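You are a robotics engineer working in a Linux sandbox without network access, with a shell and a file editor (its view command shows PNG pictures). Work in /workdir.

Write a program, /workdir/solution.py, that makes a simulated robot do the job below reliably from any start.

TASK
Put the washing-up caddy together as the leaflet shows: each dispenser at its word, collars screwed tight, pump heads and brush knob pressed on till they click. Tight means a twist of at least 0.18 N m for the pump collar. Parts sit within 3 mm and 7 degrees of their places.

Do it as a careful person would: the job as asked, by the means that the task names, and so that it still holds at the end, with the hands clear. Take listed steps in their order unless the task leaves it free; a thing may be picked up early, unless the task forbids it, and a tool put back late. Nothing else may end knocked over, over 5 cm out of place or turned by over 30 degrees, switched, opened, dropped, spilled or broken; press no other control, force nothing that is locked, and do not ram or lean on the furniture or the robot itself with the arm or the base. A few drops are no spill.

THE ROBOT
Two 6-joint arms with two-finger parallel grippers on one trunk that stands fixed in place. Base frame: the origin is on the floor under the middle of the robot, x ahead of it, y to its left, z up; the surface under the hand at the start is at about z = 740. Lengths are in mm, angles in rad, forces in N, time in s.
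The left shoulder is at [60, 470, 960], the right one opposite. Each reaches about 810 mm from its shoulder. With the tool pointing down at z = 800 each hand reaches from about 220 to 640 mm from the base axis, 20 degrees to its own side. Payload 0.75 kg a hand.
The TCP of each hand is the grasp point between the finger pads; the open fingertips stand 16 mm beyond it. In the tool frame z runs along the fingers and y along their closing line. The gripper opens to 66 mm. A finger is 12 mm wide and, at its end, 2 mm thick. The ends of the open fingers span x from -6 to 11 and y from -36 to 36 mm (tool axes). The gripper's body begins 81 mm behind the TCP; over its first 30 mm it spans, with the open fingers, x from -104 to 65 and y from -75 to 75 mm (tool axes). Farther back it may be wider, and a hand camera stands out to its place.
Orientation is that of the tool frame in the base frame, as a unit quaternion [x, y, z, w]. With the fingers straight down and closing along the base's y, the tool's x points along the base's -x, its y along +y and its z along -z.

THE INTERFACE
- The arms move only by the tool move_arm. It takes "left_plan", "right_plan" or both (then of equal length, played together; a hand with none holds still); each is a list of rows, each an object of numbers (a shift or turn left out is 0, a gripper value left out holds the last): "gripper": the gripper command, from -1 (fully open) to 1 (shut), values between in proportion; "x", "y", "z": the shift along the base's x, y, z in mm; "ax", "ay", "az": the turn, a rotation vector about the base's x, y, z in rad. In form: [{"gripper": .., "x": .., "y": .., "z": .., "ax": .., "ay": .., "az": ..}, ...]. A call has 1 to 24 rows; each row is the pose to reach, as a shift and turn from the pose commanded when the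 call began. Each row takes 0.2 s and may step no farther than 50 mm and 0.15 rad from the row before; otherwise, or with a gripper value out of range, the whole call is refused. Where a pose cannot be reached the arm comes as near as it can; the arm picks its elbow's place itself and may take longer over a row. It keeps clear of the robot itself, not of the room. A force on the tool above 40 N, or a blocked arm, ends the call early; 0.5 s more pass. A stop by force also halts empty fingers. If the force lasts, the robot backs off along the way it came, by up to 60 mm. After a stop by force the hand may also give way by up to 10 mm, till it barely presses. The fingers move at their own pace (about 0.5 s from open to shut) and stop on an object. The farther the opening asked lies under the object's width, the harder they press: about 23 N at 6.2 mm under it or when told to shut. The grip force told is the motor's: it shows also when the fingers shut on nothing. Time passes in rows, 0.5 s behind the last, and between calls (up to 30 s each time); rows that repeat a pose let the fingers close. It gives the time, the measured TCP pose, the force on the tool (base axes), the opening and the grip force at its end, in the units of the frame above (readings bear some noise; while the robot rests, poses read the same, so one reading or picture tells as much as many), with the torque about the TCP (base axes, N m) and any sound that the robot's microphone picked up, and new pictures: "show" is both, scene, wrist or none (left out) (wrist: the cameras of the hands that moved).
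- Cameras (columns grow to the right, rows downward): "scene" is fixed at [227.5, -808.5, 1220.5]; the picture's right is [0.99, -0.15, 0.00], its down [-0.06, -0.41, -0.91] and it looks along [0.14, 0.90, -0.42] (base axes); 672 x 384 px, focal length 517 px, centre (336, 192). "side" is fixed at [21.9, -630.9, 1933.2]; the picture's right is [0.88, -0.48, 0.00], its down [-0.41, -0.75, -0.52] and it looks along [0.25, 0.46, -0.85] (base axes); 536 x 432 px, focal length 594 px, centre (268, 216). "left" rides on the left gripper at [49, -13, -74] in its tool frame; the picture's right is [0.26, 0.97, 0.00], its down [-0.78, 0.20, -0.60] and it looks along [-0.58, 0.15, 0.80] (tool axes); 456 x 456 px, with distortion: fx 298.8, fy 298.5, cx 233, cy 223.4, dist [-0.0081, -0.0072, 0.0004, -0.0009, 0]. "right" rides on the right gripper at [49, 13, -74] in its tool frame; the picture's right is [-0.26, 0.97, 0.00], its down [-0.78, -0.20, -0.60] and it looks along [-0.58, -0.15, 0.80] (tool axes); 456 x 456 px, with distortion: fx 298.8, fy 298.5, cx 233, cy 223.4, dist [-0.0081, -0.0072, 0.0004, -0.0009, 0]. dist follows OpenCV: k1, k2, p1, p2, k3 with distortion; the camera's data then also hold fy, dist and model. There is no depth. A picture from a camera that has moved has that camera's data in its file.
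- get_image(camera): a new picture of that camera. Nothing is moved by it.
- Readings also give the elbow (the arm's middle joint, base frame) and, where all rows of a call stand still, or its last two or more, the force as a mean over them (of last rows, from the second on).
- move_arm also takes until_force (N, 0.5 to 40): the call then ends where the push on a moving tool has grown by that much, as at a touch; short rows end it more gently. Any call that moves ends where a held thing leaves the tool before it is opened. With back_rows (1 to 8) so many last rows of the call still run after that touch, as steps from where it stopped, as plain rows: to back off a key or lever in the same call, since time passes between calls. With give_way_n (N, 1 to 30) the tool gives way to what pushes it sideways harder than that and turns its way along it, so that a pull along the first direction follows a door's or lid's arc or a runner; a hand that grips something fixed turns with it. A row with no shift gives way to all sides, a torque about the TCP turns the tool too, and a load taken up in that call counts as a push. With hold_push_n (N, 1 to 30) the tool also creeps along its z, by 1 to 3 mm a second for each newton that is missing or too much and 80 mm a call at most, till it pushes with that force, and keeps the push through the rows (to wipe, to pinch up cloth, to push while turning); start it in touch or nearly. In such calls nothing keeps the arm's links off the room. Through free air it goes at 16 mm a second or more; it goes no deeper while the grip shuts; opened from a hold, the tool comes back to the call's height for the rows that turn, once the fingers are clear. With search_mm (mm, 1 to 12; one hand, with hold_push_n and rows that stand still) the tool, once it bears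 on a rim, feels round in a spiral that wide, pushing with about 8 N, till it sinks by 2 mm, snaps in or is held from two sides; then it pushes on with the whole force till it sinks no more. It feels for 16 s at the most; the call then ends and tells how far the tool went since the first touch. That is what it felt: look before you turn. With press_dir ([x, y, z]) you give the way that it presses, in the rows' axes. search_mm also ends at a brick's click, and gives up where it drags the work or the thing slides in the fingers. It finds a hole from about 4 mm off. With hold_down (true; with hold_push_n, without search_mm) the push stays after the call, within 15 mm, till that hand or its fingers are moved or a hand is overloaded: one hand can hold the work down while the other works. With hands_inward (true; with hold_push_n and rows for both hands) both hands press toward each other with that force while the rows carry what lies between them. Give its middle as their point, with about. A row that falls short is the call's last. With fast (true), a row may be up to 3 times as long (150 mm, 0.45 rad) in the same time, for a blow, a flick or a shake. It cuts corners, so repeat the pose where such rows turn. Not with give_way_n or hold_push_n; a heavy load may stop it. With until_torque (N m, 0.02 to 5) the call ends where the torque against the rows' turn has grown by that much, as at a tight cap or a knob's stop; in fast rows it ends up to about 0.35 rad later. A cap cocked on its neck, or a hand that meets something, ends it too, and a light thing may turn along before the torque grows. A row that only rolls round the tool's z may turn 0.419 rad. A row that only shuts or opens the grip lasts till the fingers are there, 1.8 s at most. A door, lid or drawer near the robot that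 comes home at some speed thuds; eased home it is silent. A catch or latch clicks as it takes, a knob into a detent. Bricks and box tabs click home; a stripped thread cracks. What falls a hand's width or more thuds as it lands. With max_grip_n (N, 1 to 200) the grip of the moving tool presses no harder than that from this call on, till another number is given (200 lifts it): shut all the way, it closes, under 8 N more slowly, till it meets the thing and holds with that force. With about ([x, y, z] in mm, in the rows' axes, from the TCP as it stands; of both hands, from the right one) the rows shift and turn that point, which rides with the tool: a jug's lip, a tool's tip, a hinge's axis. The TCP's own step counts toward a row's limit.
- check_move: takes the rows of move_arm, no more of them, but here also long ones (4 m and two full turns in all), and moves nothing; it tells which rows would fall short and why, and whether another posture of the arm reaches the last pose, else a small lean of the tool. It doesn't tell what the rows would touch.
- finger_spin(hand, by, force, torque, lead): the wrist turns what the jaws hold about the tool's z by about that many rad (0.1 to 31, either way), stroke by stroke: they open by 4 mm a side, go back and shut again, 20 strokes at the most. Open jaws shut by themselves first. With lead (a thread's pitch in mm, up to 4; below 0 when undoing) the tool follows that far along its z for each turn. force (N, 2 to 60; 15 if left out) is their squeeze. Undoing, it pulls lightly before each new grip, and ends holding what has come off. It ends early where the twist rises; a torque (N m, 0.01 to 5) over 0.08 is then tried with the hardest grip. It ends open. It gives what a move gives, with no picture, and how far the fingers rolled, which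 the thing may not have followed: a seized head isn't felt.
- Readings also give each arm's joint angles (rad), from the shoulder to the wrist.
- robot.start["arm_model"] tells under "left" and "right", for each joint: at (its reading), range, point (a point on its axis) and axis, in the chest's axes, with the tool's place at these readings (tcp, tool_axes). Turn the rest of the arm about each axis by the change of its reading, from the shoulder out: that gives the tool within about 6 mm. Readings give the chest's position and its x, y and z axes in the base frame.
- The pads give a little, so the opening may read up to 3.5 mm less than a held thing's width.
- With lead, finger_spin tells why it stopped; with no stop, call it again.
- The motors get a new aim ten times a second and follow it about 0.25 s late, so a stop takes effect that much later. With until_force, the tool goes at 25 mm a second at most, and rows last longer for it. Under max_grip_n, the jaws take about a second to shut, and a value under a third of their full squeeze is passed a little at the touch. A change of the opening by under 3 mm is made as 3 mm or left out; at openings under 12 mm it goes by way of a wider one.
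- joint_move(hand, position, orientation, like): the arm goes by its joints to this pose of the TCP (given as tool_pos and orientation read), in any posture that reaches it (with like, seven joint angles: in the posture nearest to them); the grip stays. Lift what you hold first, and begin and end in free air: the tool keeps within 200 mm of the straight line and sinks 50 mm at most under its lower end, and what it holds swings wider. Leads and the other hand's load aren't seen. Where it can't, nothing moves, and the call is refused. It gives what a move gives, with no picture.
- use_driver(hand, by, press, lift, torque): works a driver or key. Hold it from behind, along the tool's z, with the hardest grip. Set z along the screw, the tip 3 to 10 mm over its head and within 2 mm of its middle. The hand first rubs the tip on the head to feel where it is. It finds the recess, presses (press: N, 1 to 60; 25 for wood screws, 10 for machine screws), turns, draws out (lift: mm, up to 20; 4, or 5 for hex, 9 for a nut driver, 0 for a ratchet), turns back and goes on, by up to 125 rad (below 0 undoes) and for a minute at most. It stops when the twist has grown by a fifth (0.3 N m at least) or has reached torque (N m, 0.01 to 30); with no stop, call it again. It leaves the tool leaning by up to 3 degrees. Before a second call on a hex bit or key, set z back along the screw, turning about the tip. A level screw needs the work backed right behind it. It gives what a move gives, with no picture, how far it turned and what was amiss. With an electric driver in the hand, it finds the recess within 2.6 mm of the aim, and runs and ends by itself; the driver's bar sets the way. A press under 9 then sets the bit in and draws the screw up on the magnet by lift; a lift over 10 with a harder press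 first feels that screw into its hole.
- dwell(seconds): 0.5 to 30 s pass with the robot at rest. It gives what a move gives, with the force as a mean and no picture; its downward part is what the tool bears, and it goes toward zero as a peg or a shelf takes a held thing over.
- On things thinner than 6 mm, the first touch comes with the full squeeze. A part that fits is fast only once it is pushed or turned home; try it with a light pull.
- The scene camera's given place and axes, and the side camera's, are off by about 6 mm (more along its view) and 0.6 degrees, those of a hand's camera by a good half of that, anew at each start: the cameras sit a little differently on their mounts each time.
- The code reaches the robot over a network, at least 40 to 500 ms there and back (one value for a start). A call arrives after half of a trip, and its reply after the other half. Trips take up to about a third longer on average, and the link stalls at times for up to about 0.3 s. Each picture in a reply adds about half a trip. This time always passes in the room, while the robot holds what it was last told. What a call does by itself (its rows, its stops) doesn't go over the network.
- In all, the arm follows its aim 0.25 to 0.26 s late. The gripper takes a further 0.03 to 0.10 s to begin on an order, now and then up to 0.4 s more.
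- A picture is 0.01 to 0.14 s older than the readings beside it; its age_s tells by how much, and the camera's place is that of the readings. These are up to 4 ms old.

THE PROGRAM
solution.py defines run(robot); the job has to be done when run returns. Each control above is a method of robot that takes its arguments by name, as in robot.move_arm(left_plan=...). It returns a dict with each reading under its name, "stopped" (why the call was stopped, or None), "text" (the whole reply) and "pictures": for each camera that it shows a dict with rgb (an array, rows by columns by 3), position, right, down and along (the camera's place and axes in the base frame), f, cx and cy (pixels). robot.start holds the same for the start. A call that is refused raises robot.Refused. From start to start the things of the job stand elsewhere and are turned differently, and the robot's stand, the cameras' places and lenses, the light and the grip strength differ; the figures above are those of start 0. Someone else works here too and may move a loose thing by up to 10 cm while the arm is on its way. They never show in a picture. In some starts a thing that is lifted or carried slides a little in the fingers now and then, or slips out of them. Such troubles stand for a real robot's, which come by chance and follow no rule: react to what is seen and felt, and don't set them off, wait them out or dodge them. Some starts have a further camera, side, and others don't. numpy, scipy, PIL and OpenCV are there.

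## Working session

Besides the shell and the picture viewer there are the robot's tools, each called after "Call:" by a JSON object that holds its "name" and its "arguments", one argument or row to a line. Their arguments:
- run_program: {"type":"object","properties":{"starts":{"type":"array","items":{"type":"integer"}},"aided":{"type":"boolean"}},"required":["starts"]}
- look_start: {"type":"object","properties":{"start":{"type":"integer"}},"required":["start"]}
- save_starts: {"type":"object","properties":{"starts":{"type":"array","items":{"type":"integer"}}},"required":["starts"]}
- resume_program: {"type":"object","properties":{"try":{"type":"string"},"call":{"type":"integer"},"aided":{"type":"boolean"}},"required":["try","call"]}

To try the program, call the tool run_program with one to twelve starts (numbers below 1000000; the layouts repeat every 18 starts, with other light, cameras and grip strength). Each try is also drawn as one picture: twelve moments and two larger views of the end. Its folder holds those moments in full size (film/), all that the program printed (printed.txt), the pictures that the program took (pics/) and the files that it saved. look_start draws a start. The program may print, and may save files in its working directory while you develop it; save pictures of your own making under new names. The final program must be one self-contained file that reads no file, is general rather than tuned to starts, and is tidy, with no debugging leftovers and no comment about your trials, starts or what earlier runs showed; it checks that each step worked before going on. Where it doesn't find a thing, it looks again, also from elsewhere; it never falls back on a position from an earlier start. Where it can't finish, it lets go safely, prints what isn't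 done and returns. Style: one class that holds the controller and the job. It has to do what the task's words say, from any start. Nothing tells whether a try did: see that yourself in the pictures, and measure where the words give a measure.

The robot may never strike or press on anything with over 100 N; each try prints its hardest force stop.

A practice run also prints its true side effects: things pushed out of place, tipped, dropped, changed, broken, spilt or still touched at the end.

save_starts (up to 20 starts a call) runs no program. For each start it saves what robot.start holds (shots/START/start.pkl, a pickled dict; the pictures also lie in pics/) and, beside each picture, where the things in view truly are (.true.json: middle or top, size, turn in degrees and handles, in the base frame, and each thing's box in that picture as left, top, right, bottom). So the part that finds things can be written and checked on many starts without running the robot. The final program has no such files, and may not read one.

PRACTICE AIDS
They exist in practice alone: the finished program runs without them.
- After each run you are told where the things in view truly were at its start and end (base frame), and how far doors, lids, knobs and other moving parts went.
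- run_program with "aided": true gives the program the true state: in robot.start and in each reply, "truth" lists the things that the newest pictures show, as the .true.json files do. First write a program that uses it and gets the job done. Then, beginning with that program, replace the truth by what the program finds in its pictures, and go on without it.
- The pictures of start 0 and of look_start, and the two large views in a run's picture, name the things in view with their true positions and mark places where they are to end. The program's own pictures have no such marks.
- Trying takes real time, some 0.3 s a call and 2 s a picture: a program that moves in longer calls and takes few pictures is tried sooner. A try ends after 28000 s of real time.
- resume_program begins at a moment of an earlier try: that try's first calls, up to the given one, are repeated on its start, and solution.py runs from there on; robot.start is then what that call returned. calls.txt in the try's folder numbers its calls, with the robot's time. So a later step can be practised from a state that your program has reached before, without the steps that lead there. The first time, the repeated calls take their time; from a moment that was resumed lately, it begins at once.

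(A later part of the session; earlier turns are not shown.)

```bash
cd /workdir && cat src/c_pictures.py src/d_sense.py
```

```text
# ---------------------------------------------------------------- pictures

def make_view(picture, hand, joints, opening):
    logs = np.log(picture["rgb"].astype(np.float32) + 30)
    return Record(hand=hand, joints=joints, opening=opening, logs=cv2.GaussianBlur(logs, (0, 0), 0.7), fields={},
                  mask=np.ones(logs.shape[:2], np.float32), focal=np.array([picture["f"], picture.get("fy", picture["f"])]),
                  centre=np.array([picture["cx"], picture["cy"]]) - 0.5, dist=np.array(picture.get("dist", [0] * 5)).tolist())


def silhouette(views):
    """One view in which the fingers, which stay put in all the views, are black on white."""
    logs = np.median([view.logs for view in views], 0).mean(2)
    level = np.median(logs[:len(logs) // 3])
    return Record(**dict(vars(views[0]), logs=np.dstack([np.clip(logs, level - 0.5, level - 0.1)] * 3), fields={}))


def project(view, points):
    depth = np.maximum(points[..., 2], 1)
    x, y = points[..., 0] / depth, points[..., 1] / depth
    k1, k2, p1, p2, k3 = view.dist
    out = np.minimum(x * x + y * y, 2)
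    gain = 1 + out * (k1 + out * (k2 + out * k3))
    return np.stack([x * gain + 2 * p1 * x * y + p2 * (out + 2 * x * x),
                     y * gain + 2 * p2 * x * y + p1 * (out + 2 * y * y)], -1) * view.focal + view.centre


def in_picture(view, pixels):
    return ((pixels > 3) & (pixels < np.array(view.logs.shape[1::-1]) - 4)).all(-1)


def pick_up(image, pixels, border=cv2.BORDER_REPLICATE):
    """The image's values at a two-dimensional array of pixels."""
    return cv2.remap(image, pixels.astype(np.float32), None, cv2.INTER_LINEAR, borderMode=border)


def edge_field(view, blur):
    """At each pixel the strength of the edge, as a vector at twice the angle of its normal."""
    if 0 not in view.fields:
        dx, dy = cv2.Sobel(view.logs, -1, 1, 0) / 8, cv2.Sobel(view.logs, -1, 0, 1) / 8
        field = np.dstack([(dx * dx - dy * dy).mean(2), (2 * dx * dy).mean(2)])
        strength = np.maximum(np.sqrt(length(field)) - 0.004, 0)
        view.fields[0] = unit(field) * (strength / (strength + 0.02))[..., None]
    if blur not in view.fields:
        field = view.fields[0]
        view.fields[blur] = cv2.GaussianBlur(field, (0, 0), blur) - 0.7 * cv2.GaussianBlur(field, (0, 0), 3 * blur + 2)
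    return view.fields[blur]


def doubled(normals):
    return np.stack([normals[..., 0] ** 2 - normals[..., 1] ** 2, 2 * normals[..., 0] * normals[..., 1]], -1)


def trace(view, shape, frame, screens, step=4):
    """The visible marks on a shape's outline: place, pixel, normal, and how a motion shifts them along it."""
    local, along = outline(shape, inverse(frame)[:3, 3], step / view.focal[0])
    points = carry(frame, local)
    kept = np.flatnonzero(in_picture(view, project(view, points)) & (points[:, 2] > 10))
    for screen in screens:
        if len(kept):
            kept = kept[~hides(*screen, points[kept])]
    local, points = local[kept], points[kept]
    pixels = project(view, points)
    normals = unit(project(view, carry(frame, local + 0.1 * along[kept])) - pixels)[:, ::-1] * [1, -1]
    across = normals * view.focal / points[:, 2:]
    pull = np.c_[across, -(across * points[:, :2]).sum(1) / points[:, 2]] @ frame[:3, :3]
    return Record(local=local, pixels=pixels, normals=normals, slopes=np.c_[pull, np.cross(local, pull)],
                  blur=0.15 * view.focal[0] / points[:, 2])


def edges_near(view, marks, reach):
    """The offsets and weights of the picture's edges along the normal of each mark."""
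    steps = np.arange(-reach - 0.5, reach + 0.6, 0.5)
    line = marks.pixels[:, None] + steps[:, None] * marks.normals[:, None]
    aside = marks.normals[:, None, ::-1] * [1.5, -1.5]
    values = sum(pick_up(view.logs, line + k * aside) for k in (-1, 0, 1)) / 3
    rise = np.sqrt(((values[:, 2:] - values[:, :-2]) ** 2).mean(2))
    before, here, after = rise[:, :-2], rise[:, 1:-1], rise[:, 2:]
    peak = (here >= before) & (here > after) & (here > 0.012)
    offsets = steps[2:-2] + 0.25 * (before - after) / np.minimum(before - 2 * here + after, -1e-6)
    return np.where(peak, offsets, 0), np.where(peak, (here - 0.012) / (here + 0.04), 0)


def fit_outline(view, shape, frame, screens, spread, motion, rounds):
    """Fits a shape to a picture by a small motion of known covariance."""
    for widths in rounds:
        item = (shape, frame @ twist(motion))
        marks, begun = trace(view, *item, screens + [item]), motion
        if len(marks.local) < 10:
            return Record(motion=motion, quality=0, count=0)
        offsets, strengths = edges_near(view, marks, int(2.5 * widths[0]) + 2)
        for width in widths:
            shifts, slack = marks.slopes @ (motion - begun), np.hypot(width, marks.blur)
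            weights = strengths * np.exp(-0.5 * ((offsets - shifts[:, None]) / slack[:, None]) ** 2)
            total = weights.sum(1)
            misses = (weights * offsets).sum(1) / np.maximum(total, 1e-9) - shifts
            trust = total / (total + 0.03)
            weighted = marks.slopes.T * trust / (4 * slack ** 2)
            grip = weighted @ marks.slopes
            damping = np.linalg.inv(np.eye(6) + grip @ spread)
            news = damping @ weighted @ (misses + marks.slopes @ motion)
            motion = spread @ news
    hits = trust * np.exp(-0.6 * (misses / slack) ** 2) * pick_up(view.mask, marks.pixels[None])[0]
    return Record(motion=motion, news=news, gain=damping @ grip, count=len(hits), quality=hits.mean())


def search_outline(view, marks, frame, spread, count, random):
    """Likely motions of a shape whose place is known too roughly for a direct fit."""
    chosen = np.linspace(0, len(marks.local) - 1, 80).astype(int)
    values, vectors = np.linalg.eigh(spread)
    root = vectors * np.sqrt(np.maximum(values, 0))
    scale = np.sqrt(((marks.slopes @ root) ** 2).mean(0))
    draws = 1.3 * random.standard_normal((count, 6))
    for blur, keep in ((3, count // 125 + 8), (2, count // 250 + 6), (1.2, 6), (1.2, 6)):
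        pixels = project(view, carry(frame @ twist(draws @ root.T), marks.local[chosen]).astype(np.float32))
        match = pick_up(edge_field(view, blur), pixels, cv2.BORDER_CONSTANT) * doubled(marks.normals[chosen])
        best = draws[np.argsort(0.001 * (draws ** 2).sum(1) - match.sum(2).mean(1))[:keep]]
        jitter = np.minimum(0.45 * blur / np.maximum(scale, 1e-6), 0.5)
        draws = np.r_[best, np.repeat(best, 40, 0) + jitter * random.standard_normal((40 * keep, 6))]
    apart = [best[0]]
    for draw in best:
        if all(length((draw - other) * scale) > 3 for other in apart):
            apart.append(draw)
    return [root @ draw for draw in apart[:3]]


def best_fit(view, shape, frame, screens, spread, random):
    """A shape's fit, with a search first where its place is vague. None if it is out of sight."""
    marks = trace(view, shape, frame, screens + [(shape, frame)], 3)
    if len(marks.local) < 14:
        return None
    vague = np.sqrt(np.mean((marks.slopes @ spread * marks.slopes).sum(1)))
    starts = [np.zeros(6)]
    if vague > 2.5:
        starts += search_outline(view, marks, frame, spread, int(min(25 * vague ** 2, 4000)), random)
    rounds = [(4, 3, 2), (2, 1.4, 1), (1, 0.7, 0.6)] if vague > 1.2 else [(1.5, 1.0, 0.7), (0.7, 0.6)]
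    fits = [fit_outline(view, shape, frame, screens, spread, start, rounds) for start in starts]
    return max(fits, key=lambda fit: fit.quality * min(1, 1.6 * fit.count / len(marks.local)))


def facing_points(shape, frame, random):
    """Points spread over the faces of a shape that are turned to the camera."""
    sight = inverse(frame)[:3, 3] - shape.quads.mean(1)
    areas = np.maximum((unit(sight) * shape.normals).sum(1), 0) * shape.areas
    quads = shape.quads[random.choice(len(areas), 120, p=areas / areas.sum())]
    return carry(frame, (quads * random.dirichlet(np.ones(4), len(quads))[..., None]).sum(1))


CELL = 2.0
FLOOR = np.stack(np.meshgrid(np.arange(200, 800, CELL), np.arange(-500, 600, CELL), indexing="ij"), -1)


def free_mask(view, screens):
    """Where in the picture the fingers don't block the sight."""
    mask = np.ones(view.logs.shape[:2], np.float32)
    for shape, frame in screens:
        for quad in project(view, carry(frame, shape.quads)):
            cv2.fillConvexPoly(mask, np.clip(quad, -2000, 2000).astype(np.int32), 0)
    return cv2.erode(mask, np.ones((13, 13)), borderValue=0)


def unexplained(view, screens):
    """A view without the edges that known shapes account for."""
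    mask = view.mask.copy()
    for screen in screens:
        for pixel in trace(view, *screen, screens, 2).pixels:
            cv2.circle(mask, pixel.round().astype(int), 2, 0, -1)
    field = edge_field(view, 0) * (mask * free_mask(view, screens[:1]))[..., None]
    return Record(**dict(vars(view), mask=mask, fields={0: field}))


def showing(view, points, screens):
    """The colours, as logarithms, of those points that are in sight."""
    pixels = project(view, points)
    shown = in_picture(view, pixels)
    for screen in screens:
        shown &= ~hides(*screen, points)
    return pick_up(view.logs, pixels[None])[0, shown]


def coverage(view, camera, points):
    """How large a view shows the points."""
    local = carry(inverse(camera), points)
    return in_picture(view, project(view, local)) @ (1 / length(local))


def votes(view, camera, shape, frame, shifts):
    """How many edges a shape's outline meets, for each shift of it in the room."""
    item = (shape, inverse(camera) @ frame)
    marks = trace(view, *item, [item], 6)
    if len(marks.local) == 0:
        return np.zeros(len(shifts))
    points = np.float32(shifts @ camera[:3, :3])[:, None] + np.float32(carry(item[1], marks.local))
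    edges = pick_up(edge_field(view, 2), project(view, points), cv2.BORDER_CONSTANT)
    return edges.reshape(len(shifts), -1) @ np.float32(doubled(marks.normals)).ravel()


def relief(quads):
    """The height of the table, or of the highest of these faces, at each cell."""
    heights = np.full(FLOOR.shape[:2], TABLE, np.float32)
    for quad in quads[np.argsort(quads[..., 2].max(1))]:
        cv2.fillConvexPoly(heights, np.int32((quad[:, :2] - FLOOR[0, 0]) / CELL + 0.5)[:, ::-1], quad[:, 2].max())
    return heights


def landings(heights, points, cells):
    """How high the points have to be lifted to rest on a relief, when they are shifted to each of the cells."""
    under = np.float32((cells - FLOOR[0, 0]) / CELL)[:, None, ::-1] + np.float32(points[:, 1::-1] / CELL)
    return (pick_up(heights, under) - np.float32(points[:, 2])).max(1)


def plan_view(sights, height, blur):
    """The edges of several (view, camera, mask) sights, laid on one level plane."""
    total, weight = np.zeros(FLOOR.shape, np.float32), np.zeros(FLOOR.shape[:2], np.float32)
    plane = np.dstack([FLOOR, np.full(FLOOR.shape[:2], height)])[::4, ::4]
    for view, camera, mask in sights:
        coarse = project(view, carry(inverse(camera), plane)).astype(np.float32)
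        cells = np.dstack(np.meshgrid(np.arange(FLOOR.shape[1]), np.arange(FLOOR.shape[0]))) / 4
        pixels = pick_up(coarse, cells)
        seen = pick_up(mask, pixels, cv2.BORDER_CONSTANT) > 0.5
        field = pick_up(edge_field(view, blur), pixels)[seen]
        angle = np.arctan2(field[:, 1], field[:, 0]) / 2
        normals = np.c_[np.cos(angle), np.sin(angle)]
        level = np.stack([(pick_up(slope, cells)[seen] * normals).sum(1)
                          for slope in np.gradient(coarse, axis=(0, 1))], -1)
        total[seen] += doubled(unit(level)) * length(field)[:, None]
        weight[seen] += 1
    return total / (weight[..., None] + min(len(sights) / 4, 2))


def rim_matches(kind, plane_at, area, count):
    """The upright poses within an area at which a kind's rims best match the edges on their planes."""
    points, normals = [], []
    extent = length(np.concatenate(kind.rims)[:, :2]).max()
    for rim in kind.rims:
        ahead = np.roll(rim, -1, 0) - rim
        for corner, edge in zip(rim, ahead):
            pieces = int(np.ceil(length(edge) / max(4, extent / 9)))
            points += [corner + edge * (k + 0.5) / pieces for k in range(pieces)]
            normals += [unit(np.array([edge[1], -edge[0], 0]))] * pieces
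    points, normals = np.array(points), np.array(normals)
    margin = int(extent / CELL) + 2
    planes = {z: np.pad(plane_at(TABLE + z).transpose(2, 0, 1), ((0, 0), (margin, margin), (margin, margin)))
              for z in set(points[:, 2])}
    rows, columns = FLOOR.shape[:2]
    best, best_yaw = np.full((rows, columns), -1, np.float32), np.zeros((rows, columns))
    for yaw in np.arange(-kind.swing, kind.swing, max(3.5 / extent, 0.03)) if kind.turns < ROUND else [0]:
        score = np.zeros((rows, columns), np.float32)
        cells = np.round(carry(spin(2, yaw), points)[:, :2] / CELL).astype(int) + margin
        for (i, j), z, weights in zip(cells, points[:, 2], doubled(carry(spin(2, yaw), normals)) / len(points)):
            for plane, weight in zip(planes[z], weights):
                score = cv2.scaleAdd(plane[i:i + rows, j:j + columns], weight, score)
        best_yaw[score > best] = yaw
        best = np.maximum(best, score)
    peaks = np.argwhere(area & (best > 0) & (best == cv2.dilate(best, np.ones(kind.apart))))
    peaks = peaks[np.argsort(-best[tuple(peaks.T)])[:count]]
    return [pose([*FLOOR[i, j], TABLE], [0, 0, best_yaw[i, j]]) for i, j in peaks]


# ---------------------------------------------------------------- the controller and the job

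STATES = 6 * 25
LEARNING = 0.3
SURVEY = [(400, 100, 950, -0.8), (400, 200, 950, -1.8), (300, 150, 1000, 0), (450, 220, 960, -0.2),
          (430, 260, 960, 0.7), (320, 330, 1000, 0), (350, 200, 970, 1.7)]
TILES = np.array([(x, y) for x in (300, 470, 640) for y in range(-360, 361, 180)])
WOBBLE = np.repeat([0.6, 0.003], 3)
PLAY = np.array([0.5, 0.5, 0.3, 0.01, 0.01, 0.02])
MEETINGS = np.array([pose([x, 0, z]) @ spin(1, -swing) for x in (330, 410) for z in (1020, 1100, 1180, 1260)
                     for swing in np.arange(12) * np.pi / 6])
PITCH, SNUG_AT, TIGHT_AT = 2.5, -9.9, -10.8
FIRM = np.array([0.19, 0.3, 0.4])


class Mishap(Exception):
    """Something did not go as planned; the step has to be taken anew."""


class Missing(Mishap):
    """A part is not where it was believed to be."""

    def __init__(self, part):
        super().__init__(f"the {part.name} is not where it was")
        self.part = part


class Node:
    """Something whose pose the filter holds, relative to a parent or to the room."""

    def __init__(self, slot, frame, parent=None, **more):
        self.slot, self.frame, self.parent = slot, frame, parent
        self.hand = self.rest = None
        vars(self).update(more)


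class CaddyJob:
    def __init__(self, robot):
        self.robot, self.reading = robot, robot.start
        self.random = np.random.default_rng(0)
        self.spread, self.nodes = np.zeros((STATES, STATES)), []
        self.parts = {name: self.add_node(np.eye(4), name=name, kind=KINDS[kind], tint=np.array(tint),
                                          found=False, clicked=False)
                      for name, (kind, *tint) in PARTS.items()}
        self.arms, self.tools, self.cameras = {}, {}, {}
        for hand in HANDS:
            stand = self.add_node(np.eye(4))
            self.loosen(stand, [9, 4, 3, 0.008, 0.008, 0.003], inverse(pose(SHOULDER[hand])))
            joints = read_joints(hand, robot.start)
            arm = self.add_node(None, stand, hand=hand, offsets=np.zeros(6), joints=joints,
                                aim=joints - sag(hand, joints), opening=66.0)
            self.loosen(arm, [0.013, 0.013, 0.013, 0.045, 0.045, 0.045])
            picture = robot.start["pictures"][hand]
            camera = np.eye(4)
            camera[:3] = np.c_[picture["right"], picture["down"], picture["along"], picture["position"]]
            mount = twist(untwist(inverse(forward(hand, joints)) @ camera))
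            self.arms[hand], self.tools[hand] = arm, self.add_node(np.eye(4), arm)
            self.cameras[hand] = self.add_node(mount, self.tools[hand])
            self.loosen(self.cameras[hand], [3, 3, 7, 0.006, 0.006, 0.006])
        self.first_spread = self.spread.copy()
        self.busy = self.work_area = None
        self.parked, self.done = set(), set()

    # ------------------------------------------------------------ the filter

    def add_node(self, frame, parent=None, **more):
        first = 6 * len(self.nodes)
        self.nodes.append(Node(slice(first, first + 6), frame, parent, **more))
        return self.nodes[-1]

    def loosen(self, node, doubts, frame=None):
        """Adds doubt to a node's pose, along its own axes or those from which it is seen in the frame."""
        root = np.diag(np.array(doubts, float))
        if frame is not None:
            root = adjoint(inverse(frame)) @ root
        self.spread[node.slot, node.slot] += root @ root.T

    def fade(self, node, rest, doubts, keep):
        """Keeps only a share of what is known of a node, which else lies within the doubts of its rest."""
        node.frame = rest @ twist(keep * untwist(inverse(rest) @ node.frame))
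        self.spread[node.slot] *= keep
        self.spread[:, node.slot] *= keep
        self.loosen(node, np.multiply(doubts, np.sqrt(1 - keep ** 2)))

    def settle(self, node, frame, parent, doubts):
        """Forgets what was known of a node and puts it at this pose relative to a parent."""
        node.parent, node.rest = parent, None
        self.fade(node, frame, doubts, 0)

    def lodge(self, part, host, seat):
        """Takes a part to rest on a host, with a little play."""
        self.settle(part, seat, host, self.play_of(part))
        part.rest, part.found = seat, True

    @staticmethod
    def play_of(part):
        return PLAY * [1, 1, 1, 1, 1, part.kind.turns < ROUND]

    def drift(self, hand, travel):
        """What the arm's model misses in one posture fades as the joints travel on."""
        self.fade(self.tools[hand], np.eye(4), WOBBLE, np.exp(-travel / 0.3))

    def locate(self, node, view=None):
        """A node's pose in the room, and how the filter's errors move it."""
        if node is None:
            return np.eye(4), np.zeros((6, STATES))
        outer, slopes = self.locate(node.parent, view)
        if node.hand:
            joints = (view.joints if view and view.hand == node.hand else node.joints) + node.offsets
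            slopes[:, node.slot] = adjoint(outer) @ jacobian(node.hand, joints, np.zeros(3))
            return outer @ forward(node.hand, joints), slopes
        frame = outer @ node.frame
        if node.slot:
            slopes[:, node.slot] = adjoint(frame)
        return frame, slopes

    def place(self, node, view=None):
        if node is None:
            return np.eye(4)
        if node.hand:
            joints = view.joints if view and view.hand == node.hand else node.joints
            return node.parent.frame @ forward(node.hand, joints + node.offsets)
        return self.place(node.parent, view) @ node.frame

    def correct(self, fit):
        """Takes a fit into the filter."""
        cross = self.spread @ fit.slopes.T
        step = cross @ fit.news
        self.spread -= cross @ fit.gain @ cross.T
        self.spread = (self.spread + self.spread.T) / 2
        for node in self.nodes:
            if node.hand:
                node.offsets = node.offsets + step[node.slot]
            else:
                node.frame = node.frame @ twist(step[node.slot])

    def belief(self):
        return self.spread.copy(), [dict(vars(node)) for node in self.nodes]

    def adopt(self, belief):
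        self.spread, states = belief
        for node, state in zip(self.nodes, states):
            vars(node).update(state)

    @contextmanager
    def supposing(self):
        """Whatever the filter takes in within this block is forgotten afterwards."""
        belief = self.belief()
        try:
            yield
        finally:
            self.adopt(belief)

    def known(self, *but):
        return [part for part in self.parts.values()
                if part not in but and all(node.found for node in self.lineage(part))]

    def lineage(self, part):
        """What a part stands on, from the table up, and the part itself."""
        return self.lineage(part.parent) + [part] if part in self.parts.values() else []

    def put_at(self, part, frame, doubt):
        """Takes a part to be loose at about this pose; if it stands on the table, it can only slide and turn."""
        tip = doubt / part.kind.shape.radius
        swing = tip * (part.kind.turns < ROUND)
        if stands(frame):
            self.settle(part, upright(frame), None, [doubt, doubt, 0.15, 0.002, 0.002, swing])
        else:
            self.settle(part, frame, None, [doubt, doubt, doubt, tip, tip, swing])
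        part.found = True

    @staticmethod
    def fallen(part):
        return part.parent is None and not stands(part.frame)

    # ------------------------------------------------------------ seeing

    def fingers(self, hand, opening):
        return Node(None, np.eye(4), self.tools[hand], kind=finger_pair(round(opening, 1)))

    def sighted(self, view, nodes):
        """The shapes of the nodes with their poses as seen from the camera."""
        back = inverse(self.place(self.cameras[view.hand], view))
        return [(node.kind.shape, back @ self.place(node, view)) for node in nodes]

    def screens(self, view, but=None):
        """What may hide something in a view."""
        fingers, other = [self.fingers(view.hand, view.opening)], OTHER[view.hand]
        if self.held(other):
            fingers.append(self.fingers(other, self.arms[other].opening))
        return self.sighted(view, fingers + self.known(but))

    def match(self, view, node):
        """Fits a node to a view, within what the filter allows; None if it is out of sight."""
        frame, own = self.locate(node, view)
        slopes = adjoint(inverse(frame)) @ (own - self.locate(self.cameras[view.hand], view)[1])
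        noise = np.repeat([0.15, 0.12 / max(node.kind.shape.radius, 30)], 3)
        fit = best_fit(view, *self.sighted(view, [node])[0], self.screens(view, node) if node.slot else [],
                       slopes @ self.spread @ slopes.T + np.diag(noise ** 2), self.random)
        if fit:
            fit.slopes = slopes
        return fit

    def register(self, view, node, least=0.4):
        """Takes a node's fit to a view into the filter if it is good, and gives the fit."""
        fit = self.match(view, node)
        if fit and fit.quality > least:
            self.correct(fit)
        return fit

    def likeness(self, view, part):
        """How much of a part's outline is filled with its colour, judged against the table round it."""
        middle, screens = carry(self.place(part, view), part.kind.shape.middle), self.screens(view)
        around = lathe([(part.kind.shape.radius + gap, TABLE) for gap in (10, 30, 50, 80)]) + [*middle[:2], 0]
        table = showing(view, carry(inverse(self.place(self.cameras[view.hand], view)), around.reshape(-1, 3)), screens)
        found = showing(view, facing_points(*self.sighted(view, [part])[0], self.random), screens)
        if len(table) < 10 or len(found) < 5:
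            return 0.3
        warmth = table[:, 0] - table[:, 2]
        tints = found - np.median(table[warmth <= np.median(warmth)], 0)
        tints = tints @ np.array([[0, 1, 0], [1, -1, 0], [0, -1, 1]]).T
        slack = [0.35, 0.06, 0.08] + np.array([0, 0.35, 0.35]) * abs(part.tint)
        return np.mean(np.exp(-0.5 * (((tints - part.tint) / slack) ** 2).sum(1)))

    def review(self, views, parts):
        """Takes in what earlier views show of these parts."""
        for view in views:
            self.drift(view.hand, np.inf)
            for part in parts:
                self.register(view, part)

    def judge(self, part, frame, views, doubt):
        """How well the views bear out that a part is at about this pose, how much it explains, and its pose by them."""
        with self.supposing():
            self.put_at(part, frame, doubt)
            self.review(views, [part])
            fits = [(self.match(view, part), view) for view in views]
            fits = [(fit.quality * self.likeness(view, part) ** 0.5, fit.count) for fit, view in fits if fit]
            qualities, counts = np.reshape(fits, (-1, 2)).T
            weights = np.minimum(counts / part.kind.shape.radius, 2)
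            return Record(score=qualities @ weights / (0.3 + weights.sum()), merit=(qualities - 0.2) @ counts,
                          frame=part.frame, middle=carry(part.frame, part.kind.shape.middle))

    def accept(self, part, trials, views, doubt):
        """Takes a part to be where the best of the trials has it, if that is good enough."""
        best = max(trials, key=lambda trial: trial.score, default=Record(score=0))
        self.note(part.name, round(float(best.score), 2))
        if best.score > 0.3:
            self.put_at(part, best.frame, doubt)
            self.review(views, [part])
        return best.score > 0.3

    def planes(self, views, blur):
        """The edges of the views on a level plane, as a function of its height."""
        sights = [(view, self.place(self.cameras[view.hand], view),
                   free_mask(view, self.screens(view)[:1])) for view in views]
        return lru_cache(None)(lambda height: plan_view(sights, height, blur))

    def vacant(self, part):
        """The cells of the table at which a part could stand."""
        cells = np.dstack([FLOOR, np.full(FLOOR.shape[:2], TABLE + 5)])
        least = min(part.kind.solids[0, 3:5].min() - 3, 20)
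        free = np.ones(FLOOR.shape[:2], bool)
        for other in self.known(part):
            if other.parent is None:
                free &= gaps(other.kind.solids[:1], carry(inverse(other.frame), cells)) > least
        return free

    def find(self, part, views, planes, area=True):
        """Searches the views for a part that stands on the table, and tells whether it is there."""
        trials = []
        for frame in rim_matches(part.kind, planes, area & self.vacant(part), 20):
            trials.append(self.judge(part, frame, views, part.kind.doubt))
            if len(trials) > 1 and max(trial.score for trial in trials) > 0.42:
                break
        return self.accept(part, trials, views, 2)

    def find_base(self, views):
        """Finds the base while the arms' errors are still unknown, from the views toward the middle."""
        base, everywhere = self.parts["base"], np.ones(FLOOR.shape[:2], bool)
        trials = [self.judge(base, frame, [view] + [other for other in views[:4] if other is not view], 15)
                  for view in views[:2] for frame in rim_matches(base.kind, self.planes([view], 2.5), everywhere, 2)]
        return self.accept(base, trials, views, 15)

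    def calibrate(self, views, share):
        """Takes in the survey anew, from the present estimates and with this share of the first doubt."""
        self.spread = share ** 2 * self.first_spread
        for part in self.known():
            self.put_at(part, part.frame, 2)
        for hand in HANDS:
            own = [view for view in views if view.hand == hand]
            for view in [silhouette(own)] + own[:3]:
                self.register(view, self.fingers(hand, view.opening), 0.5)
        self.review(views, self.known())

    def take_stock(self, views):
        """Finds the things that are still missing, and tells whether none is left."""
        base, pumps = self.parts["base"], [self.parts[name] for name in HOLES]
        if not base.found:
            self.calibrate(views, 1)
            if not self.find_base(views):
                return False
            self.calibrate(views, 0.3)
        behind = (FLOOR[..., 0] > base.frame[0, 3] + 60) & (abs(FLOOR[..., 1]) < 200)
        for _ in range(2):
            planes = self.planes(views, 1.2)
            missing = [part for part in self.parts.values() if not part.found and part not in pumps]
            found = [self.find(part, views, planes, behind if part.name == "leaflet" else True) for part in missing]
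            self.calibrate(views, 0.2)
            if all(found):
                break
        else:
            return False
        for hole in HOLES.values():
            self.lodge(self.parts[hole.part], self.parts[hole.host], hole.seat)
        self.review(views, pumps)
        self.outline_work_area()
        return True

    def outline_work_area(self):
        middles = [part.frame[:2, 3] for part in self.known(self.parts["leaflet"]) if part.parent is None]
        self.work_area = cv2.convexHull(np.array(middles, np.float32))

    def note(self, *words):
        pass
```

```bash
cd /workdir && cat src/e_move.py src/f_plan.py
```

```text
    # ------------------------------------------------------------ moving

    def take(self, reading):
        self.reading = reading
        for hand, arm in self.arms.items():
            load = self.held(hand)
            if load and STEP_OF[load.name].finish == "press":
                load.clicked |= any(sound in str(reading.get("heard")) for sound in ("snap", "click"))
            joints = read_joints(hand, reading)
            self.drift(hand, length(joints - arm.joints))
            arm.joints, arm.opening = joints, reading[hand + "_grip_width"]

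    def send(self, hand, aims, opening=None, **options):
        """Plays one row for each aim of the joints."""
        arm = self.arms[hand]
        start, frames = forward(hand, arm.aim), forward(hand, np.array(aims))
        turns = Rotation.from_matrix(frames[:, :3, :3] @ start[:3, :3].T).as_rotvec()
        rows = [dict(zip(("x", "y", "z", "ax", "ay", "az"), map(float, row)))
                for row in np.c_[frames[:, :3, 3] - start[:3, 3], turns]]
        if opening is not None:
            rows[0]["gripper"] = float(np.clip(1 - opening / 33, -1, 1))
        try:
            self.take(self.robot.move_arm(**{hand + "_plan": rows}, **options))
        except self.robot.Refused as refusal:
            raise Mishap(f"a move was refused: {refusal}") from refusal
        arm.aim = aims[-1]
        if self.reading["stopped"]:
            arm.aim = arm.joints - sag(hand, arm.joints)
            raise Mishap(self.reading["stopped"])
        if self.lost(hand):
            raise Mishap(f"the {self.held(hand).name} has slipped out")

    def lost(self, hand):
        return self.held(hand) and self.arms[hand].opening < max(self.held(hand).width - 4.5, 0.5)

    def play(self, hand, aims, pace, opening=None):
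        """Runs through aims of the joints at so many mm a row, easing in and out."""
        aims = np.array([self.arms[hand].aim, *aims])
        frames = forward(hand, aims)
        turns = Rotation.from_matrix(frames[1:, :3, :3] @ frames[:-1, :3, :3].swapaxes(1, 2)).magnitude()
        steps = np.maximum(length(np.diff(frames[:, :3, 3], axis=0)) / pace, turns / min(0.135, pace / 80))
        passed = np.r_[0, np.cumsum(steps)]
        ticks = np.arange(int(passed[-1]) + 3) + 0.5
        marks = np.cumsum(np.minimum(1, np.minimum(ticks / 1.5, ticks[::-1] / 2.5)))
        rows = np.array([np.interp(marks * passed[-1] / marks[-1], passed, column) for column in aims.T]).T
        for rows in np.array_split(rows, int(np.ceil(len(rows) / 22))):
            self.send(hand, rows, opening)

    def follow(self, hand, postures, pace=45, opening=None, free=True):
        """Runs through postures, leading each joint by as much as weight and friction hold it back."""
        arm, aims = self.arms[hand], []
        lead = arm.aim + sag(hand, arm.joints) - arm.joints
        for here, there in zip([arm.joints, *postures], postures):
            way = np.linspace(here, there, int(abs(there - here).max() / 0.05) + 2)
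            moving = abs(there - here) > 2e-4
            lead = np.where(moving, FRICTION * np.sign(there - here), 0.3 * np.clip(lead, -FRICTION, FRICTION))
            aims += list(way - sag(hand, way) + lead)
        self.play(hand, aims, pace, opening)
        if free:
            arm.aim = arm.aim + LEARNING * np.clip(arm.joints - postures[-1], -0.03, 0.03)

    def postures(self, hand, frames):
        """The joint readings at which the tool truly has these poses; NaN where it cannot."""
        arm = self.arms[hand]
        joints = backward(hand, inverse(arm.parent.frame) @ frames @ inverse(self.tools[hand].frame)) - arm.offsets
        return np.where(((joints > JOINT_LOW) & (joints < JOINT_HIGH)).all(-1, keepdims=True), joints, np.nan)

    def posture(self, hand, frame):
        """The joint readings for a pose, with the tool leaning as little as it must to get there."""
        tip = frame[:3, 3]
        leans = np.arange(0, 0.7, 0.004)[:, None] * unit(np.cross(frame[:3, 2], tip - SHOULDER[hand]))
        joints = self.postures(hand, pose(tip, leans) @ pose(-tip) @ frame)
        joints = joints[~np.isnan(joints[:, 0])]
        if not len(joints):
            raise Mishap("out of reach")
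        return joints[0]

    def line(self, hand, start, end):
        """The postures along the straight way between two poses of the tool."""
        step = untwist(inverse(start) @ end)
        shares = np.linspace(0, 1, int(length(step[:3]) / 25) + 2)
        return [self.posture(hand, start @ twist(share * step)) for share in shares]

    def glide(self, hand, frame, pace=25, free=True):
        self.follow(hand, self.line(hand, self.place(self.tools[hand]), frame)[1:], pace, free=free)

    def miss(self, hand, frame, point):
        """The shift of a point on the tool and the turn that are lacking to a pose, and how the joints make them."""
        arm, here = self.arms[hand], self.place(self.tools[hand])
        slopes = jacobian(hand, arm.joints + arm.offsets, carry(inverse(arm.parent.frame) @ here, point))
        return np.r_[carry(frame, point) - carry(here, point), untwist(frame @ inverse(here))[3:]], slopes

    def home_in(self, hand, frame, within=2.5):
        """Mends what a move has left between the tool and its pose, and tells whether there was need."""
        for moves in range(3):
            miss = self.miss(hand, frame, PAD)[0]
            if length(miss[:3]) < within and length(miss[3:]) < 0.025:
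                return moves > 0
            self.follow(hand, [self.posture(hand, frame)], 15)
        return True

    def trim(self, hand, frame, point):
        """Sets the wrist so that the shoulder alone takes a point of the tool to its place; gives that last step.

        The wrist's joints have the least friction, and joints that are left at rest add no error.
        """
        arm = self.arms[hand]
        for remaining in range(3, -1, -1):
            miss, slopes = self.miss(hand, frame, point)
            shoulder, *wrist = np.linalg.solve(slopes[:3, [1, 3, 4]], miss[:3])
            wrist = np.clip(wrist, -0.05, 0.05) * (np.abs(wrist) * length(slopes[:2, 3:5].T) > 0.5)
            if not (remaining and wrist.any()):
                return shoulder
            self.follow(hand, [arm.joints + np.r_[0, 0, 0, wrist, 0]], 15)

    def scrub(self, hand, frame, point):
        """Rubs a point of the tool round its place in a widening spiral, by the wrist alone."""
        miss, slopes = self.miss(hand, frame, point)
        spiral = np.r_[np.linspace(1.5, 4, 21), 2, 0] * np.exp(0.9j * np.arange(23))
        wrist = np.linalg.lstsq(slopes[:3, 3:5], np.c_[miss[:2] + spiral.view(float).reshape(-1, 2), [0] * 23].T)[0]
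        self.send(hand, self.arms[hand].aim + np.pad(np.clip(wrist.T, -0.04, 0.04), ((0, 0), (3, 1))))

    def travel(self, hand, frame, opening=None, alone=True):
        """Goes up, across and down to a pose, no higher than it must; the other hand makes way first."""
        if alone:
            self.park(OTHER[hand])
        arm, here, load = self.arms[hand], self.place(self.tools[hand]), self.held(hand)
        self.busy, pace = hand, 28 if load else 45
        self.parked.discard(hand)
        for height in np.arange(max(here[2, 3], frame[2, 3]), TABLE + 420, 20):
            up = self.line(hand, here, raised(here, height - here[2, 3]))
            down = self.line(hand, raised(frame, height - frame[2, 3]), frame)
            across = np.linspace(up[-1], down[0], int(abs(down[0] - up[-1]).max() / 0.04) + 2)
            points = self.hand_points(hand, across, max(arm.opening, opening or 0), load)
            if self.clearance(*points, load).min() > 17:
                break
        else:
            raise Mishap("no free way")
        if height > here[2, 3] + 1:
            self.follow(hand, up[1:], pace)
        self.follow(hand, down, pace, opening)

    def push(self, hand, force):
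        """Bears down on what the tool touches, by so many N more."""
        arm = self.arms[hand]
        slopes = jacobian(hand, arm.joints, carry(forward(hand, arm.joints), PAD))
        self.play(hand, [arm.aim - force * slopes[2] / STIFFNESS], 6)

    def grip(self, hand, opening):
        self.send(hand, [self.arms[hand].aim], opening)

    def park(self, hand):
        if hand not in self.parked:
            self.travel(hand, pointing([480, 560 * SIDE[hand], 1040], 0), alone=False)
            self.parked.add(hand)

    def snap(self, hand):
        """A picture from the hand's camera, taken at rest."""
        arm = self.arms[hand]
        self.send(hand, [arm.aim], show="wrist")
        return make_view(self.reading["pictures"][hand], hand, arm.joints, arm.opening)

    def tour(self, hands, shift):
        """Pictures of the whole work place, those toward the middle first."""
        views = {}
        for hand in hands:
            for index, (x, y, z, azimuth) in enumerate(SURVEY):
                self.travel(hand, pointing(np.add([x, y * SIDE[hand], z], shift), azimuth * SIDE[hand]), 66)
                views[index, hand] = self.snap(hand)
        views = [views[key] for key in sorted(views)]
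        self.review(views, self.known())
        return views

    # ------------------------------------------------------------ planning

    def held(self, hand):
        return next((part for part in self.parts.values() if part.parent is self.tools[hand]), None)

    def holder(self, part):
        return next((hand for hand in HANDS if self.held(hand) is part), None)

    def hand_points(self, hand, joints, opening, load=None):
        """Points on the forearm, the gripper and its load in the room, and the room that each needs."""
        arm = self.arms[hand]
        frames = chain(hand, joints + arm.offsets)
        points, padding = hand_skin(opening)
        if load:
            points = np.r_[points, carry(load.frame, load.kind.skin)]
        forearm = np.linspace(frames[2][..., :3, 3], frames[4][..., :3, 3], 9, axis=-2)
        points = np.concatenate([forearm, carry(frames[6], points)], -2)
        return carry(arm.parent.frame, points), np.r_[[42] * 9, padding, np.zeros(len(load.kind.skin) if load else 0)]

    def clearance(self, points, padding, *but):
        """The least room that the points have, for each posture; up to 30 mm."""
        room = np.minimum(points[..., 2] - TABLE + 5 - padding, 30)
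        padding = np.broadcast_to(padding, room.shape)
        x, y, z = np.moveaxis(points, -1, 0).copy()
        for part in self.known(*but):
            frame = self.place(part)
            bulk = carry(frame, part.kind.skin)
            low, high = bulk.min(0) - 30 - padding.max(), bulk.max(0) + 30 + padding.max()
            near = (x > low[0]) & (x < high[0]) & (y > low[1]) & (y < high[1]) & (z < high[2])
            near[near] = length(np.maximum(abs(points[near] - (low + high) / 2) - np.ptp(bulk, axis=0) / 2, 0)) \
                < room[near] + padding[near]
            solids = part.kind.towers if lean(frame) < 0.2 and not self.holder(part) else part.kind.solids
            gap = gaps(solids, carry(inverse(frame), points[near])) - padding[near]
            room[near] = np.minimum(room[near], gap)
        return room.min(-1)

    def strain(self, hand, frames):
        """How awkward these poses of the tool are for the arm; infinite if out of reach."""
        joints = self.postures(hand, frames)
        margins = np.minimum(joints - JOINT_LOW, JOINT_HIGH - joints) / JOINT_MARGIN
        strain = 3 * np.exp(-margins / 2.5).sum(-1) + 0.15 * joints[..., 3] ** 2 + 0.05 * joints[..., 5] ** 2
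        return np.where(margins.min(-1) > 0, strain + RISKY * (margins.min(-1) < 1), np.inf)

    def costs(self, hand, part, frames, opening, rise):
        """How hard it is to hold a part with these poses of the tool, coming from above."""
        costs = np.maximum(self.strain(hand, frames), self.strain(hand, raised(frames, rise)))
        costs += (np.arccos(np.clip(-frames[..., 2, 2], -1, 1)) / 0.9) ** 2
        able = np.isfinite(costs)
        if able.any():
            room = self.clearance(*self.hand_points(hand, self.postures(hand, frames[able]), opening), part)
            costs[able] += np.where(room > -3, 2.5 * np.exp(-room / 4) + RISKY * (room < 0.5), np.inf)
        return costs

    def grasp_costs(self, part, frames, rise, play, slants=1):
        """The costs of the grasps on a part at these poses: by pose, hand, slant, grip, azimuth and tilt."""
        kind = part.kind
        handicaps = kind.handicaps(*way_up(frames[0]))[:slants]
        costs = np.array([[handicaps] * len(HANDS)] * len(frames))
        for slant, grip in np.argwhere(np.isfinite(handicaps).any((2, 3))):
            able = np.isfinite(handicaps[slant, grip])
            tools = (frames[:, None] @ kind.grasps[slant, grip, able]).reshape(-1, 4, 4)
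            _, first, again = np.unique(tools.round(3), return_index=True, return_inverse=True, axis=0)
            for side, hand in enumerate(HANDS):
                distinct = self.costs(hand, part, tools[first], min(kind.widths[grip] + play, 66), rise)
                costs[:, side, slant, grip, able] += distinct[again].reshape(len(frames), -1)
        return costs

    def spot_costs(self, part, spot):
        """The costs of the grasps on a part that stands at a spot, for each turn of it."""
        return self.grasp_costs(part, spot @ NOTCHES, self.lift_of(part), part.kind.play)

    def pick_costs(self, part):
        play = self.finger_play(part)
        slants = None if play == part.kind.play else 1
        return self.grasp_costs(part, self.place(part)[None], self.lift_of(part), play, slants)[0]

    def finger_play(self, part):
        """How much wider than a part the fingers open to take it; less where there may be little room."""
        if self.holder(part):
            return 12
        return 10 if self.fallen(part) else 8 if self.lineage(part)[0].name == "base" else part.kind.play

    def seats(self, step):
        """A step's seat in all the turns that look alike."""
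        return step.seat @ NOTCHES[::ROUND // self.parts[step.part].kind.turns]

    def seat_costs(self, step):
        """The costs of the grasps for putting a part on its seat, whichever way round is best."""
        with self.foreseeing(step):
            goals = self.place(self.parts[step.host]) @ self.seats(step)
            return self.grasp_costs(self.parts[step.part], goals, step.mouths[0][0] + 25, step.play).min(0)

    def lift_of(self, part):
        """How far a part is lifted to come free."""
        return 90 if part.name in HOLES and lean(self.place(part)) < 0.5 else 25

    @contextmanager
    def foreseeing(self, step):
        """Within this block the steps before this one count as done."""
        with self.supposing():
            for earlier in STEPS[:[other.part for other in STEPS].index(step.part)]:
                if earlier.part not in self.done:
                    self.lodge(self.parts[earlier.part], self.parts[earlier.host], earlier.seat)
            yield

    def spots(self, part, shunned):
        """A few free places on the table, among the parts but not near the shunned ones, for setting a part down."""
        cells = FLOOR[::5, ::5].reshape(-1, 2)
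        for other in shunned:
            cells = cells[length(cells - other.frame[:2, 3]) > 200]
        cells = cells[[cv2.pointPolygonTest(self.work_area, tuple(cell), True) > -15 for cell in cells]]
        points = np.c_[cells, np.full(len(cells), TABLE + 5)]
        room = np.min([gaps(other.kind.towers, carry(inverse(self.place(other)), points))
                       for other in self.known(part)], 0) - length(part.kind.skin[:, :2]).max()
        reach = np.sort([length(cells - SHOULDER[hand][:2]) for hand in HANDS], 0)
        worth, spots = np.minimum(room, 40) - 0.3 * np.maximum(reach[0], 540) - 0.05 * np.maximum(reach[1], 600), []
        for cell in cells[room > 10][np.argsort(-worth[room > 10])]:
            if len(spots) < 8 and all(length(cell - spot[:2, 3]) > 70 for spot in spots):
                spots.append(pose([*cell, TABLE]))
        return spots

    def detours(self, step, there, shunned=()):
        """Spots on the table, each with the costs of going on to the seat from each turn of the part on it."""
        part = self.parts[step.part]
        for spot in self.spots(part, shunned):
            with self.foreseeing(step):
                onward = np.minimum([(there + up).min() for up in self.spot_costs(part, spot)], 3 * RISKY)
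            yield spot, onward + length((spot - self.place(part))[:2, 3]) / 1000

    @staticmethod
    def cheapest(part, costs, **more):
        """The grasp of least cost, with the pose in which the open fingers meet the part."""
        kind = part.kind
        side, slant, grip, azimuth, tilt = np.unravel_index(costs.argmin(), costs.shape)
        grasp, meet = kind.grasps[[0, slant], grip, azimuth, tilt]
        return Record(**dict(dict(cost=costs.min(), hand=HANDS[side], width=kind.widths[grip], grasp=grasp, meet=meet,
                                  spot=None, relay=False), **more))

    def plan_meeting(self, part, given, there):
        """How the other hand best takes over a part from a given grasp, and the part's pose as it does."""
        kind, taker = part.kind, OTHER[given.hand]
        costs = there.copy()
        if part.name not in HOLES:
            costs = np.minimum(costs, kind.handicaps(*UP)[0] + RISKY + (TILTS / 0.9) ** 2)
        costs[HANDS.index(given.hand)] = np.inf
        costs[:, :, kind.grasps[0, ..., :3, 2] @ given.grasp[:3, 2] > 0.6] = np.inf
        costs[..., np.degrees(TILTS).round() % 15 > 0] = np.inf
        best = self.cheapest(part, costs + np.inf)
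        while costs.min() + 1 < best.cost:
            taken = self.cheapest(part, costs)
            costs.flat[costs.argmin()] = np.inf
            between = inverse(given.grasp) @ taken.grasp
            room = min(hand_room(between, given.width + 14, taken.width + 12),
                       hand_room(inverse(between), taken.width + 12, given.width + 14))
            taken.cost += 5 * np.exp(-room / 4)
            if room < 1.5 or taken.cost + 1 > best.cost:
                continue
            across = unit(given.grasp[:3, 2] - taken.grasp[:3, 2]) * SIDE[taker]
            ahead = unit(np.cross(given.grasp[:3, 2] + taken.grasp[:3, 2] + [1e-3, 2e-3, 3e-3], across))
            middle = np.eye(4)
            middle[:3] = np.c_[ahead, across, np.cross(ahead, across), taken.grasp[:3, 3]]
            frames = MEETINGS @ inverse(middle)
            strains = (MEETINGS[:, 2, 3] - 1020) / 300
            for plan in (given, taken):
                tools = frames @ plan.grasp
                strains += np.maximum(self.strain(plan.hand, tools), self.strain(plan.hand, tools @ pose([0, 0, -120])))
            taken.cost, taken.spot = taken.cost + strains.min(), frames[strains.argmin()]
            best = min(best, taken, key=lambda plan: plan.cost)
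        return best

    def relays(self, part, here, there, bound):
        """Ways to take a part so as to pass it to the other hand, as far as they may cost less than a bound."""
        costs = np.where(np.degrees(TILTS).round() % 15 > 0, np.inf, here)
        while costs.min() + min(there.min(), RISKY) + DETOUR + 1 < bound:
            given = self.cheapest(part, costs, relay=True)
            side, _, grip, azimuth, tilt = np.unravel_index(costs.argmin(), costs.shape)
            costs[side, :, grip, slice(None) if part.kind.turns == ROUND else azimuth, tilt] = np.inf
            given.cost += self.plan_meeting(part, given, there).cost + DETOUR
            bound = min(bound, given.cost)
            yield given

    def plan(self, step, aside=False, shunned=()):
        """How to take a part: straight to its seat, or first aside to a spot on the table, or to the other hand."""
        part = self.parts[step.part]
        here, there = self.pick_costs(part), self.seat_costs(step)
        plans = [self.cheapest(part, here + (np.inf if aside else there))]
        if plans[0].cost > here.min() + there.min() + DETOUR + 0.5 and part.name not in HOLES:
            for spot, onward in self.detours(step, there, shunned):
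                plans += [self.cheapest(part, here + down + rest + DETOUR, spot=spot @ turn)
                          for down, rest, turn in zip(self.spot_costs(part, spot), onward, NOTCHES)]
        if self.fallen(part):
            plans.append(self.cheapest(part, here + 3 * RISKY))
        if self.fallen(part) or part.name in HOLES:
            plans += self.relays(part, here, there, min(plan.cost for plan in plans))
        best = min(plans, key=lambda plan: plan.cost)
        if best.cost == np.inf:
            raise Mishap("there is no way to take the " + part.name)
        return best

    def plan_strokes(self, collar):
        """The hand and the last grasp with which a collar is best turned, and how far one stroke turns it."""
        lowest = pose(carry(self.place(collar.parent), [0, 0, TIGHT_AT - 4]))
        costs = np.maximum.accumulate(self.grasp_costs(collar, lowest @ NOTCHES[:11], 40, 10))
        plans = [self.cheapest(collar, costs[count] + 6 / count, sweep=count * NOTCH) for count in range(2, 11)]
        best = min(plans, key=lambda plan: plan.cost)
        if best.cost == np.inf:
            raise Mishap("there is no way to turn the " + collar.name)
        return best

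    def in_the_way(self):
        """The step of a part that had better be set aside now, and the parts that it would keep the hands from."""
        loose = [step for step in STEPS if self.parts[step.part].parent is None]
        for step in loose:
            part = self.parts[step.part]
            with self.foreseeing(step):
                later = self.pick_costs(part).min()
            if later < 2:
                continue
            options = [(self.pick_costs(part).min() + DETOUR, step, [])]
            for other in loose:
                neighbour = self.parts[other.part]
                if 0 < length(neighbour.frame[:2, 3] - part.frame[:2, 3]) < 190:
                    with self.supposing():
                        neighbour.found = False
                        freed = self.pick_costs(part).min()
                    options.append((freed + self.pick_costs(neighbour).min() + 2 * DETOUR, other, [part]))
            cost, first, shunned = min(options, key=lambda option: option[0])
            if cost < later:
                return first, shunned
        return None, []
```

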